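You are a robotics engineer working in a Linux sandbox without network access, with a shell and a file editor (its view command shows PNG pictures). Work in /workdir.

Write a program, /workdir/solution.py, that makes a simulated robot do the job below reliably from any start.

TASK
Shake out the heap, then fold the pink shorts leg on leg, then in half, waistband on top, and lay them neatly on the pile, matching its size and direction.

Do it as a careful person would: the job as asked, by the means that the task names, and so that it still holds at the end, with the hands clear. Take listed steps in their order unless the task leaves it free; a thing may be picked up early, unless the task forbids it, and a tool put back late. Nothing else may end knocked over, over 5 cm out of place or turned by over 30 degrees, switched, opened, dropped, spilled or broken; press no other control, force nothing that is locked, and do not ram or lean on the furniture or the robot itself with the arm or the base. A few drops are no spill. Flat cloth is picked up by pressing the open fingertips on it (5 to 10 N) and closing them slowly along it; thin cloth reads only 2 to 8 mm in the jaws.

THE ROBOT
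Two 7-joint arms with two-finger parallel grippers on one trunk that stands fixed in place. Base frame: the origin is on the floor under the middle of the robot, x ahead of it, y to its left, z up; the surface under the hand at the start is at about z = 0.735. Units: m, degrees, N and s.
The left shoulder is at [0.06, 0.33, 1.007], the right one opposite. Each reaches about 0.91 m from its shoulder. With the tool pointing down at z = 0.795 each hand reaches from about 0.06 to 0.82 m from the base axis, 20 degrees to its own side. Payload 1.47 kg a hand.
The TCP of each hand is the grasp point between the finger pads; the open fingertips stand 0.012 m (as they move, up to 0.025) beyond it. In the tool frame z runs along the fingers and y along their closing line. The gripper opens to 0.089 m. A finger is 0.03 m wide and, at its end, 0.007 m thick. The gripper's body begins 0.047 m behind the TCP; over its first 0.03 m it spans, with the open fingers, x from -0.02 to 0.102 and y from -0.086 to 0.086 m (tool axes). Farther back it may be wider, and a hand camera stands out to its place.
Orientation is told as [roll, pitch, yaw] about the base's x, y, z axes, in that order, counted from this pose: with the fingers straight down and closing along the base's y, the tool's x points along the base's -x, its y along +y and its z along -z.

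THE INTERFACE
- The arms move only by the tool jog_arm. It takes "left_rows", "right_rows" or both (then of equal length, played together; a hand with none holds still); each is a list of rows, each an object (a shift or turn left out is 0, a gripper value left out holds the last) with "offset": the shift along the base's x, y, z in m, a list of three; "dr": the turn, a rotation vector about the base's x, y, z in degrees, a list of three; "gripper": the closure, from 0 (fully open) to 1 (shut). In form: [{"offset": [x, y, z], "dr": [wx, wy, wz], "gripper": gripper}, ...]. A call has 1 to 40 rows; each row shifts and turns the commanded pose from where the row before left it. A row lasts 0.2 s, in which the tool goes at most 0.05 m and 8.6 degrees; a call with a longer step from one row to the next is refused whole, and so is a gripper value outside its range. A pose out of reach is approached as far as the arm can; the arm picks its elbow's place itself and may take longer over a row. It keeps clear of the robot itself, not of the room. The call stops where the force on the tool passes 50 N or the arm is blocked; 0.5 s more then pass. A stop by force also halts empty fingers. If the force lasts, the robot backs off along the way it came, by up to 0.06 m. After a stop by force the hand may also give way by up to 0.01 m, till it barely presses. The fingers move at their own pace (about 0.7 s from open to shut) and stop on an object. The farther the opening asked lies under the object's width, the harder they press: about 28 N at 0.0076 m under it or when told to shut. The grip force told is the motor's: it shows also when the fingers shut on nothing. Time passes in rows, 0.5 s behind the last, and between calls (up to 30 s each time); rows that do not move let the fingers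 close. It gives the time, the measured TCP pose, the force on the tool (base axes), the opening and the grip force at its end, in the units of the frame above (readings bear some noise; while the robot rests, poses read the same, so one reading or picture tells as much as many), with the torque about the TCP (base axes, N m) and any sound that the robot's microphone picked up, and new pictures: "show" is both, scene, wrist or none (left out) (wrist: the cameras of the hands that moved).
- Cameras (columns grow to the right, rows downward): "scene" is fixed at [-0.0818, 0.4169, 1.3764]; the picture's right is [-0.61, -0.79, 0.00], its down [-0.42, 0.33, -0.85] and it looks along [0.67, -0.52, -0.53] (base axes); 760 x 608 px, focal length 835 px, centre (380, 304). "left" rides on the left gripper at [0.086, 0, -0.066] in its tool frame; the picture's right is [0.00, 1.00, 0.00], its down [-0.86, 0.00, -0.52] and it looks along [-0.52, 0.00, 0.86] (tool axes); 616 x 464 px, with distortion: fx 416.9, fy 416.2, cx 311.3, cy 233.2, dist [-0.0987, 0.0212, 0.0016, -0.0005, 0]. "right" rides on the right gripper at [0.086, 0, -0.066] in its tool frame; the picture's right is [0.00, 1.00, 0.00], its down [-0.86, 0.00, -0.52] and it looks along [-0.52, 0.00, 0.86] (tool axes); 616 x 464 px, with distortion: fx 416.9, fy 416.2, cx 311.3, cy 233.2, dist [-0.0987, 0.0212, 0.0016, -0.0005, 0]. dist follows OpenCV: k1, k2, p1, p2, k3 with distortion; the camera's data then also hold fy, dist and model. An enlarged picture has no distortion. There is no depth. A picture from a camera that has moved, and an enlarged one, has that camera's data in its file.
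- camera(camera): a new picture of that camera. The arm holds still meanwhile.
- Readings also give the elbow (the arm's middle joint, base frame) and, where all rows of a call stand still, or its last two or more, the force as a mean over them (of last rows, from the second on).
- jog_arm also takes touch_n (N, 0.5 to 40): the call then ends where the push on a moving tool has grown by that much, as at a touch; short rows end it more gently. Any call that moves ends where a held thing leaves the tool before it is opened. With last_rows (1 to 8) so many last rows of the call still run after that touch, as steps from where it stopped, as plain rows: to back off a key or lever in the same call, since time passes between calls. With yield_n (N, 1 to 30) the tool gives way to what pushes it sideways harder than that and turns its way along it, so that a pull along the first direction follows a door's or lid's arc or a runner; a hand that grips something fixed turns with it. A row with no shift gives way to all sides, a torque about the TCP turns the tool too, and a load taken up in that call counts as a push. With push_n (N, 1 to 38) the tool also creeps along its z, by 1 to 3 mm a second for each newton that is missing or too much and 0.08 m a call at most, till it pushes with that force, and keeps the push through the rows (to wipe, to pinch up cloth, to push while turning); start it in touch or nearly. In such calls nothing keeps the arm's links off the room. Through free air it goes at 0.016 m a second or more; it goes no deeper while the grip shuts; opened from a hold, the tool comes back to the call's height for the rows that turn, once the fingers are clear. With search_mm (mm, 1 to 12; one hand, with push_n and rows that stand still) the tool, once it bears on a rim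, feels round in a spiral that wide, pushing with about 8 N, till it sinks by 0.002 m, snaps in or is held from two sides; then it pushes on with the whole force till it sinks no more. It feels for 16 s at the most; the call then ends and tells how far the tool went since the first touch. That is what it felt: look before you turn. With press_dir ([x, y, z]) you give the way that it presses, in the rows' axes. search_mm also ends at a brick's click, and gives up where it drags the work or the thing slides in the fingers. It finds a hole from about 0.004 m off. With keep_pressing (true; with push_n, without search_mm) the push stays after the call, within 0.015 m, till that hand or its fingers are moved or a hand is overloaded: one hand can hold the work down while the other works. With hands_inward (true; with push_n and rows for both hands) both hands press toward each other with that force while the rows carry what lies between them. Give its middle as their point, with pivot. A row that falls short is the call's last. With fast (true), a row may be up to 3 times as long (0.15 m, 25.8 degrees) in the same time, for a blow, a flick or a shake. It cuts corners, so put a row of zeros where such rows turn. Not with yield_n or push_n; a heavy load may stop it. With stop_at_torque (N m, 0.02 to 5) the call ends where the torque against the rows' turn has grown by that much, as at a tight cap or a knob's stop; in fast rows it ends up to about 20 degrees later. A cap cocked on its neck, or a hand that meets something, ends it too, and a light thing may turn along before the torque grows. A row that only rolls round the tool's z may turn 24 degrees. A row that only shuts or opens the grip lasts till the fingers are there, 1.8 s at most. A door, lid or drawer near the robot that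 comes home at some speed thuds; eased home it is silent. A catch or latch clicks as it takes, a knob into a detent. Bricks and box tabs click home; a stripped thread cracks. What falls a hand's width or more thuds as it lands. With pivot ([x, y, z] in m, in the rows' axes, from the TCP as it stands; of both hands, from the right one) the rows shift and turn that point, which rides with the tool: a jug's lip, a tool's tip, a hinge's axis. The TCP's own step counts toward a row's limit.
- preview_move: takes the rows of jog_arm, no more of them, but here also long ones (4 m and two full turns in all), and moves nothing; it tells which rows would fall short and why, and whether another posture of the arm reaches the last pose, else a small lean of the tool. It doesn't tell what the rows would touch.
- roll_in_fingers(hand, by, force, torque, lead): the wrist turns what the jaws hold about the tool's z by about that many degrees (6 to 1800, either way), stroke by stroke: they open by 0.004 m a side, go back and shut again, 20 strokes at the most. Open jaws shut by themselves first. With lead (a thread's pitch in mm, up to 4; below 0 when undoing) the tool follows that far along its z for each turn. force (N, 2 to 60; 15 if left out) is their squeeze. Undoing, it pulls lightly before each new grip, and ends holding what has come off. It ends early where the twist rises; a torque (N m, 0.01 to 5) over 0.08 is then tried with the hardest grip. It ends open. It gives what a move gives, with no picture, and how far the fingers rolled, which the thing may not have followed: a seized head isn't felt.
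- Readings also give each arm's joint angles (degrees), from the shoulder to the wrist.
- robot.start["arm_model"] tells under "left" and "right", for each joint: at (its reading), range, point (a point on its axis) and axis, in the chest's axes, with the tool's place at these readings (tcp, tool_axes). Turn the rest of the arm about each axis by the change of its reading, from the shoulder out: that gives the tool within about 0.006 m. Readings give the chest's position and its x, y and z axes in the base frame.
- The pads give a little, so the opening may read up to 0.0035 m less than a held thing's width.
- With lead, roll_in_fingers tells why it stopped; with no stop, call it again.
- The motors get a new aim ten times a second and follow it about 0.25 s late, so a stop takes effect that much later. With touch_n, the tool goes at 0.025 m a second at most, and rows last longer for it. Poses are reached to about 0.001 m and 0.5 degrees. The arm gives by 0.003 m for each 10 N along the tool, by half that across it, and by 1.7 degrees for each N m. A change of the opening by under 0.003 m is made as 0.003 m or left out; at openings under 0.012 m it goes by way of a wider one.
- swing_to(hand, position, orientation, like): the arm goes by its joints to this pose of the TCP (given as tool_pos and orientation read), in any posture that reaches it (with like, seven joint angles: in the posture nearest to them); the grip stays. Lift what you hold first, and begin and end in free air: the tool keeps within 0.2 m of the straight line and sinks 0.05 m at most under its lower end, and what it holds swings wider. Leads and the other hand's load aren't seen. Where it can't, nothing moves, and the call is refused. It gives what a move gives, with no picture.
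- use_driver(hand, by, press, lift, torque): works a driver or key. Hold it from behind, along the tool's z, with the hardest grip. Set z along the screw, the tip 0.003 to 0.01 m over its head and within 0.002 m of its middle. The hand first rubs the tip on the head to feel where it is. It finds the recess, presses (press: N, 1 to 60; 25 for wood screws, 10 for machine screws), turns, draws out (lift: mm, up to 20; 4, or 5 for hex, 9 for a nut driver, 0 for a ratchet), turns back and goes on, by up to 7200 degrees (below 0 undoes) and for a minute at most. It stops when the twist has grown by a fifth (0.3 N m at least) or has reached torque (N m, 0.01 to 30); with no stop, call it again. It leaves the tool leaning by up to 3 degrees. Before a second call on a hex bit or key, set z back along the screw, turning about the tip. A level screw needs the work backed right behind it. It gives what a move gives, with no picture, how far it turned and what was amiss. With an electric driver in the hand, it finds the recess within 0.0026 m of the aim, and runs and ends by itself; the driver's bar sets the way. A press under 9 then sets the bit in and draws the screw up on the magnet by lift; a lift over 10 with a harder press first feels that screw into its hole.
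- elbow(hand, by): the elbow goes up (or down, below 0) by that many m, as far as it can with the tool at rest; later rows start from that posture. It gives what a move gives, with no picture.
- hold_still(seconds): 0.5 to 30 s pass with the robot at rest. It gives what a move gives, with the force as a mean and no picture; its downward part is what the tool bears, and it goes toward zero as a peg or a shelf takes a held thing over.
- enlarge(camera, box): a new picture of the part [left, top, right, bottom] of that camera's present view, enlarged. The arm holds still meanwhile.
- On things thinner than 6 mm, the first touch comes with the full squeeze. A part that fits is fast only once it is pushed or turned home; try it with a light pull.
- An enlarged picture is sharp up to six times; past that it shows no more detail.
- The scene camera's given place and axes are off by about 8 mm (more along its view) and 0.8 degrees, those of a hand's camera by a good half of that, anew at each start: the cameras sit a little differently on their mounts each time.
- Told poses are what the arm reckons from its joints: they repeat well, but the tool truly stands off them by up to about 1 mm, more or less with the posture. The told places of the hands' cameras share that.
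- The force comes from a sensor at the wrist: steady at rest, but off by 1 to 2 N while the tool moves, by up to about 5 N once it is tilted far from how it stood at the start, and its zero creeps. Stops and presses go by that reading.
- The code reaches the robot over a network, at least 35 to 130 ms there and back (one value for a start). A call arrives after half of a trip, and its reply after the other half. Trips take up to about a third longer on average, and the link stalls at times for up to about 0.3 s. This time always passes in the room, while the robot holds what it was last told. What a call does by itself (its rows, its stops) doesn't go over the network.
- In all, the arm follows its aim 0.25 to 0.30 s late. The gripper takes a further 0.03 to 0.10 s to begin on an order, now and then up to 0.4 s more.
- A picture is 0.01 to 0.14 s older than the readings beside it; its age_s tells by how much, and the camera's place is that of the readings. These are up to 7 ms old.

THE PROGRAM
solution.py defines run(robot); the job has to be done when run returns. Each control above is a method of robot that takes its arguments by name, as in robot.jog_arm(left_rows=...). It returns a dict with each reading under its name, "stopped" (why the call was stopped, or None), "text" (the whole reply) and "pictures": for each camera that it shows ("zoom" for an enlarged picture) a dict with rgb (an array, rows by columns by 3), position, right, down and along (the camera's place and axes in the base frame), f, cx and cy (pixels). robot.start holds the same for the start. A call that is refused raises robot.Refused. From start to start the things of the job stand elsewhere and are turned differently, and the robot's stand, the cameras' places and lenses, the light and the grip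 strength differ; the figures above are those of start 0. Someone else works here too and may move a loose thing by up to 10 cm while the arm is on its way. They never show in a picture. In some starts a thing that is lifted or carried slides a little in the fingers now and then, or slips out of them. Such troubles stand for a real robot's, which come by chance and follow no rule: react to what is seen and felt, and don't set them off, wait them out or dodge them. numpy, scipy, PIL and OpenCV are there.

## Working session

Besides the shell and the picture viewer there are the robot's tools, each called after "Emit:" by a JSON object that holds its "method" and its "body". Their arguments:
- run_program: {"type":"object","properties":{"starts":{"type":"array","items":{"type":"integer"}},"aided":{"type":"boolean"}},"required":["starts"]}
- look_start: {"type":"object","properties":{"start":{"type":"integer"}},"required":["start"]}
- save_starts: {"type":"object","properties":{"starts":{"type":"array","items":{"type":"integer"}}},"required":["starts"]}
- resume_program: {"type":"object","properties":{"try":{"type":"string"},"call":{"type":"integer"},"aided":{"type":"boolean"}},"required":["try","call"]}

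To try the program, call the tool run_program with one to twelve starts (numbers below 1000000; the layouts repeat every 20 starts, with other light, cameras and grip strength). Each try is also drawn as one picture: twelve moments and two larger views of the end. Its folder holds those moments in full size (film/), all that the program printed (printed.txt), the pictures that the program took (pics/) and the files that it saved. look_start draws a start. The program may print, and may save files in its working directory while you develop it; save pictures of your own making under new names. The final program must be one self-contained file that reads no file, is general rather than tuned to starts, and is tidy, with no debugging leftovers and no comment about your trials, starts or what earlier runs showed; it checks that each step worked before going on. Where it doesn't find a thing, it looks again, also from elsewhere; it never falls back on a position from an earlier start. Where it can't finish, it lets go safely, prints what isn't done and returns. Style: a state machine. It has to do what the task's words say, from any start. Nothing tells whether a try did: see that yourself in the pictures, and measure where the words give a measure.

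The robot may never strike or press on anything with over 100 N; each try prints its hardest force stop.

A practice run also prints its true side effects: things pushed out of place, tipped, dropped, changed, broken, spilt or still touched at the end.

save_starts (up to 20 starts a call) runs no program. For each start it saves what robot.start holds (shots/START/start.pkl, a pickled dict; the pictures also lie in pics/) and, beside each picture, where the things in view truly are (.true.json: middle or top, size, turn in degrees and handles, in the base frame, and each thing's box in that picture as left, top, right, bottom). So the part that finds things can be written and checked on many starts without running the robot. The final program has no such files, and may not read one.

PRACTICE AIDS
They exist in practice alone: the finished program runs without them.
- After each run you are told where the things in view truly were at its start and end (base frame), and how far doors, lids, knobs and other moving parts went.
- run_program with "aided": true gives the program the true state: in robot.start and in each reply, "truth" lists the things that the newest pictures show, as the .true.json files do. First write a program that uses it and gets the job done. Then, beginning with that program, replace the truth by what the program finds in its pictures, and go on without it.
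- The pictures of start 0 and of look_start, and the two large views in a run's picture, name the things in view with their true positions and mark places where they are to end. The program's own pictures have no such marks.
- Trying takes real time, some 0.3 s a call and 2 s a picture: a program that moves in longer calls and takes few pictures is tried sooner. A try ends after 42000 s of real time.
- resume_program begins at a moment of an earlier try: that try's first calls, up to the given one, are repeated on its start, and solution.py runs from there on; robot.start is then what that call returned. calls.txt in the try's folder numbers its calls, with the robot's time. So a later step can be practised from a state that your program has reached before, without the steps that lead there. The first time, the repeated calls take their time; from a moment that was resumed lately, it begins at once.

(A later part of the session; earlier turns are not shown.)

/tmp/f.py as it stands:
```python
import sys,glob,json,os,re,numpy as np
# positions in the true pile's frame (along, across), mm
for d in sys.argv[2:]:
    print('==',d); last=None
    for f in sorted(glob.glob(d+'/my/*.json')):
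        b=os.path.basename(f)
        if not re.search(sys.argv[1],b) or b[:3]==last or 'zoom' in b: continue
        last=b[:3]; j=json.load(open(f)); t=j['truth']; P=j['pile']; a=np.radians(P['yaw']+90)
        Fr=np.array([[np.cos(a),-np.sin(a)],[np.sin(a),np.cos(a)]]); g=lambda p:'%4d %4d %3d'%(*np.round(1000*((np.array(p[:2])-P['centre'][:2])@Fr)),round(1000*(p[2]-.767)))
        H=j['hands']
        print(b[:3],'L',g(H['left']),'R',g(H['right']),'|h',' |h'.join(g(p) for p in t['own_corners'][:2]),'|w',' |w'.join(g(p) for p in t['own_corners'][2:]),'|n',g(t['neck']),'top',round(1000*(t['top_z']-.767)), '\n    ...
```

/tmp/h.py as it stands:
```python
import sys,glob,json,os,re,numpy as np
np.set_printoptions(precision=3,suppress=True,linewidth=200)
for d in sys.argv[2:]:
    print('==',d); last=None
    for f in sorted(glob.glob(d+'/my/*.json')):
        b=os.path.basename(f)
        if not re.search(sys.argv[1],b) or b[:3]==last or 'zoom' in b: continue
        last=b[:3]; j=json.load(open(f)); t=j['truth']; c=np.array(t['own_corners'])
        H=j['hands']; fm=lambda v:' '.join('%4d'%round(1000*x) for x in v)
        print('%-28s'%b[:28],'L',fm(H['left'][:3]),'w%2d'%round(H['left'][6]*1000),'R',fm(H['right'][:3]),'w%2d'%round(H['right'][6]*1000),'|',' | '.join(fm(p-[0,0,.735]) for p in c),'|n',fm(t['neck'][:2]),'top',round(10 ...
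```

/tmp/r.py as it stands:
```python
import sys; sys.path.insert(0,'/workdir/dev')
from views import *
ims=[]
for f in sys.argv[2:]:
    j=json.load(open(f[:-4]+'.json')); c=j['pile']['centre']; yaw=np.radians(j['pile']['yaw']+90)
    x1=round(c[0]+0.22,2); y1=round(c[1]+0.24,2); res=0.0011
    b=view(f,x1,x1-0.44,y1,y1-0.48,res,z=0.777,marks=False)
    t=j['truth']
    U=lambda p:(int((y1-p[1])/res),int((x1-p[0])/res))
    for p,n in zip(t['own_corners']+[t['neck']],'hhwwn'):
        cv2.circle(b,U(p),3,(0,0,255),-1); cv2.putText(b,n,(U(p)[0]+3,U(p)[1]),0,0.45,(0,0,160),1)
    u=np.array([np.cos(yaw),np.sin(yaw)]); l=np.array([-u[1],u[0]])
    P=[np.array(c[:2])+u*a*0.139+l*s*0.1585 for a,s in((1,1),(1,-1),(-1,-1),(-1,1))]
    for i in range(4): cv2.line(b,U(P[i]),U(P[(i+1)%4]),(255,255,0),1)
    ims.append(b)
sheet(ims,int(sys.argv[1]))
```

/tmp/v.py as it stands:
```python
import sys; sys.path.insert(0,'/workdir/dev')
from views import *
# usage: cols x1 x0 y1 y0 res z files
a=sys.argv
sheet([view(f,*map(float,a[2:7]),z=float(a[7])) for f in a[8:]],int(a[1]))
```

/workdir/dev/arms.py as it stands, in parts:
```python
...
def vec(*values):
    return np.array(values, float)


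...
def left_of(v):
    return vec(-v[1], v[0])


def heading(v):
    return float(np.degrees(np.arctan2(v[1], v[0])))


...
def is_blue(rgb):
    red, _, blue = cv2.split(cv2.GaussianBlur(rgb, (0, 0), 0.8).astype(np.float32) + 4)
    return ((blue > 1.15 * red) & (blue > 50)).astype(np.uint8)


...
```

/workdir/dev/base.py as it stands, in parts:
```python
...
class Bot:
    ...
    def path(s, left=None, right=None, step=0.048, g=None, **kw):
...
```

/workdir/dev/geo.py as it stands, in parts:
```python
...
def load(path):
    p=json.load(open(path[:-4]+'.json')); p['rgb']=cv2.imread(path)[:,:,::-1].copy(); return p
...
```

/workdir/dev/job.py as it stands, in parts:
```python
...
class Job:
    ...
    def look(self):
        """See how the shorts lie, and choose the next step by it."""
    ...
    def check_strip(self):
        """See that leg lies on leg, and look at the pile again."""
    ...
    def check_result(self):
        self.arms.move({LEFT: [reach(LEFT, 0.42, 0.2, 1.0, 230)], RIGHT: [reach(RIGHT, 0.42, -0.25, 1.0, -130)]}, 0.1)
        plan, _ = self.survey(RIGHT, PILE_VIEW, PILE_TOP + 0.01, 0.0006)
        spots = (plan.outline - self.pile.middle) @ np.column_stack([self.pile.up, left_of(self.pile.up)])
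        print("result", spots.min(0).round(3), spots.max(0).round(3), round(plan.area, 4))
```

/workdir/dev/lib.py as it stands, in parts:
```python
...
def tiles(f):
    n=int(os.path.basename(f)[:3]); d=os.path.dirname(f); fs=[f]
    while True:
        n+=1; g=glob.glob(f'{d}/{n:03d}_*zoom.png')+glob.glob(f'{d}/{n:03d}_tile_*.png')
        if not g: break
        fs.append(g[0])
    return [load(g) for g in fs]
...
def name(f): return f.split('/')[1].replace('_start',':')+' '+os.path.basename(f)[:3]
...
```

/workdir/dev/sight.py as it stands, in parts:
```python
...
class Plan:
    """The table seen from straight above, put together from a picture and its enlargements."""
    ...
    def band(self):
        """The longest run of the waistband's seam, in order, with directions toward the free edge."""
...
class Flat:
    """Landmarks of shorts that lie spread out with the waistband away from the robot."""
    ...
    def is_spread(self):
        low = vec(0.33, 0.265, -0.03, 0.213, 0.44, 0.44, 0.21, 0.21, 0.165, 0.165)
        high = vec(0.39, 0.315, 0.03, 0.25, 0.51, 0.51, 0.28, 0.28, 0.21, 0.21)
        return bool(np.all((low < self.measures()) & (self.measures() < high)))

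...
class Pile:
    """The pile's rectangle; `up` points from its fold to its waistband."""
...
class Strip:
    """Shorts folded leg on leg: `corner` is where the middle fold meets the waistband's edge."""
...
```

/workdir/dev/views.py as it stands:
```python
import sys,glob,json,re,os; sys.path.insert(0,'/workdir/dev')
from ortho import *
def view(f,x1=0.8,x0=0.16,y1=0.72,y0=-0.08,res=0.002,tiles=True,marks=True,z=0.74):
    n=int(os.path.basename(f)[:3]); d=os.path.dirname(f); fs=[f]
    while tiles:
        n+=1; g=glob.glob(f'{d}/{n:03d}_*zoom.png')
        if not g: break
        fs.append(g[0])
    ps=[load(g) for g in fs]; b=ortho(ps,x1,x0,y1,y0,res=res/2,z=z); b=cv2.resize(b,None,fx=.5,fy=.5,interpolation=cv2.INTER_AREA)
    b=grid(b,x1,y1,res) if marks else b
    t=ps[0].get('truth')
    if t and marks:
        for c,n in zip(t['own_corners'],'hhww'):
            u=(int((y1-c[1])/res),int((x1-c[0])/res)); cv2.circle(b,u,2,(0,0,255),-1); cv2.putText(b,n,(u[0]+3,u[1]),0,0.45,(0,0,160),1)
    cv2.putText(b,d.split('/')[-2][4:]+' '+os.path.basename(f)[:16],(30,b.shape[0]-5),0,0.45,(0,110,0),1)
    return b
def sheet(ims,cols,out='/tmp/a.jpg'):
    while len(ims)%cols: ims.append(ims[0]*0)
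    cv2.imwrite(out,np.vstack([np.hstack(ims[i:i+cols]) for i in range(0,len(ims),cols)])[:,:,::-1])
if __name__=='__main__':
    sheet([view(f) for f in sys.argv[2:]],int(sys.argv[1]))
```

```bash
cd /workdir
for n in v r h f b2; do cp /tmp/$n.py dev/t_$n.py; done
cat > /tmp/m.py <<'E'
import sys; sys.path.insert(0,'/workdir/dev')
from lib import *
np.set_printoptions(precision=3,suppress=True,linewidth=200)
def rough(P,inner):
    s=cv2.GaussianBlur(P.shade,(0,0),2.5); g=np.hypot(*np.gradient(s))
    m=cv2.erode(inner,np.ones((41,41)))>0
    return [round(float((g[m]>t).sum())*1e-2) for t in (0.012,0.02,0.03)]
def spike(P):
    k=cv2.getStructuringElement(cv2.MORPH_ELLIPSE,(51,51)); o=cv2.morphologyEx(P.mask,cv2.MORPH_OPEN,k)
    return float(cv2.distanceTransform(1-o,cv2.DIST_L2,3)[P.mask>0].max())
for f in sorted(glob.glob(sys.argv[1]+'/my/*check_strip.survey_right.png')):
    P=Plan(tiles(f),0.745); S=Strip(P,vec(1,0)); B,W=P.band(); L=left_of(S.up)
    sp=(S.corner-P.outline)@np.column_stack([S.up,L])
    w=lambda d:(lambda o:[round(o.min(),3),round(o.max(),3)])(sp[abs(sp[:,0]-d)<0.003,1])
    print(name(f),round(heading(S.up),1),np.array([S.length,S.width,S.area]),'w',[np.array(w(d)).tolist() for d in (0.02,0.26,0.36)],'band',len(B),round(float(np.ptp(B@L)),3),round(heading(W.mean(0))),rough(P,P.mask),round(spike(P)))
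for f in sorted(glob.glob(sys.argv[1]+'/my/*check_result.survey_right.png')):
    ps=tiles(f); P=Plan(ps,0.781); B,W=P.band(); pile=Pile(Plan([load(sorted(glob.glob(os.path.dirname(f)+'/*check_strip.survey_right.png'))[-1])],0.767,is_blue))
    L=left_of(pile.up); sp=(P.outline-pile.middle)@np.column_stack([pile.up,L])
    print(name(f),sp.min(0),sp.max(0),np.ptp(sp,axis=0),round(P.area,4),'blue',pile.size,round(cv2.contourArea(pile.outline.astype('f4')),4),'band',len(B),round(float(np.ptp(B@L)),3) if len(B) else 0,round(heading(W.mean(0))-heading(pile.up)),round(float(np.median((B-pile.middle)@pile.up)),3),rough(P,P.mask),round(spike(P)),'bluepx',is_blue(ps[0]['rgb']).sum())
for f in sorted(glob.glob(sys.argv[1]+'/my/*look.survey_left.png')):
    P=Plan(tiles(f),0.742)
    if Flat(P).is_spread(): print(name(f),rough(P,P.mask))
E
python3 /tmp/m.py 'runs/011_start*'; grep -A2 -E '^#[0-9]+ find_pile' runs/011_start{6,8,13}/log.txt | grep '    l' | cut -c1-200
```

```text
011:13 102 4.2 [0.472 0.31  0.123] w [[0.002, 0.203], [0.005, 0.279], [0.004, 0.296]] band 254 0.138 2 [174, 76, 20] 11
011:18 100 1.2 [0.466 0.311 0.112] w [[0.003, 0.18], [0.001, 0.269], [0.025, 0.3]] band 262 0.108 0 [89, 12, 1] 12
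011:19 100 1.0 [0.473 0.318 0.117] w [[-0.001, 0.186], [0.001, 0.272], [0.026, 0.295]] band 316 0.148 0 [55, 14, 7] 12
011:20 095 1.8 [0.471 0.302 0.122] w [[0.002, 0.214], [0.001, 0.283], [-0.003, 0.301]] band 383 0.145 1 [132, 60, 28] 10
011:22 182 0.6 [0.481 0.336 0.124] w [[0.003, 0.207], [0.003, 0.266], [0.003, 0.31]] band 351 0.16 2 [116, 40, 16] 11
011:23 131 2.3 [0.475 0.322 0.12 ] w [[0.003, 0.198], [0.001, 0.28], [0.021, 0.317]] band 407 0.18 1 [49, 28, 22] 10
011:6 090 13.7 [0.485 0.286 0.119] w [[-0.0, 0.203], [0.002, 0.268], [0.011, 0.279]] band 218 0.189 10 [76, 54, 46] 13
011:8 090 19.6 [0.487 0.247 0.111] w [[0.002, 0.209], [-0.008, 0.24], [-0.011, 0.24]] band 316 0.136 24 [237, 177, 147] 13
011:9 107 28.5 [0.507 0.272 0.123] w [[-0.014, 0.11], [-0.042, 0.23], [-0.062, 0.203]] band 432 0.226 31 [263, 185, 149] 11
011:13 120 [-0.157 -0.17 ] [0.137 0.164] [0.294 0.334] 0.0804 blue [0.276 0.31 ] 0.0741 band 326 0.128 3 0.095 [50, 22, 15] 10 bluepx 17400
011:18 118 [-0.159 -0.148] [0.141 0.162] [0.3  0.31] 0.0762 blue [0.27  0.299] 0.0693 band 261 0.107 0 0.093 [65, 34, 24] 11 bluepx 535
011:19 118 [-0.159 -0.139] [0.131 0.169] [0.29  0.309] 0.0739 blue [0.27  0.301] 0.0701 band 375 0.169 0 0.086 [28, 16, 14] 12 bluepx 635
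011:20 113 [-0.135 -0.145] [0.168 0.253] [0.303 0.398] 0.0855 blue [0.27  0.303] 0.0713 band 368 0.254 2 0.104 [70, 29, 19] 11 bluepx 39411
011:23 149 [-0.15  -0.152] [0.155 0.169] [0.304 0.321] 0.0775 blue [0.273 0.303] 0.0709 band 392 0.172 1 0.091 [58, 32, 24] 11 bluepx 140
011:6 108 [-0.163 -0.143] [0.137 0.14 ] [0.3   0.283] 0.0756 blue [0.272 0.302] 0.0706 band 309 0.193 -5 0.089 [83, 57, 48] 11 bluepx 814
011:8 108 [-0.147 -0.111] [0.133 0.152] [0.28  0.263] 0.0624 blue [0.269 0.301] 0.07 band 66 0.052 26 0.057 [170, 119, 88] 14 bluepx 2925
011:9 125 [-0.135 -0.145] [0.151 0.164] [0.286 0.309] 0.0642 blue [0.271 0.303] 0.0712 band 283 0.236 9 0.061 [155, 112, 73] 11 bluepx 32487
011:13 067 [54, 8, 4]
011:18 067 [151, 60, 20]
011:19 067 [79, 34, 18]
011:20 065 [40, 2, 0]
011:22 149 [108, 42, 16]
011:23 098 [60, 14, 6]
011:6 067 [89, 32, 17]
011:8 067 [118, 45, 21]
011:9 084 [131, 51, 13]
runs/011_start6/log.txt-    l [0.4204, 0.5196, 1.0504] [180, 0, 0] w 0.0887 F [0.2, 0.3, 0.0] q [16, -18, -37, 117, -11, 77, -17] e [0.02, 0.38, 1.3]
runs/011_start8/log.txt-    l [0.4207, 0.5189, 1.0496] [180, 0, 0] w 0.0887 F [0.4, -0.1, -0.3] q [14, -18, -35, 117, -11, 77, -18] e [0.02, 0.37, 1.3]
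runs/011_start13/log.txt-    l [0.4199, 0.5196, 1.0496] [180, 0, 0] w 0.0888 F [0.4, 0.2, -0.7] q [18, -19, -39, 117, -12, 77, -16] e [0.02, 0.38, 1.3]
```

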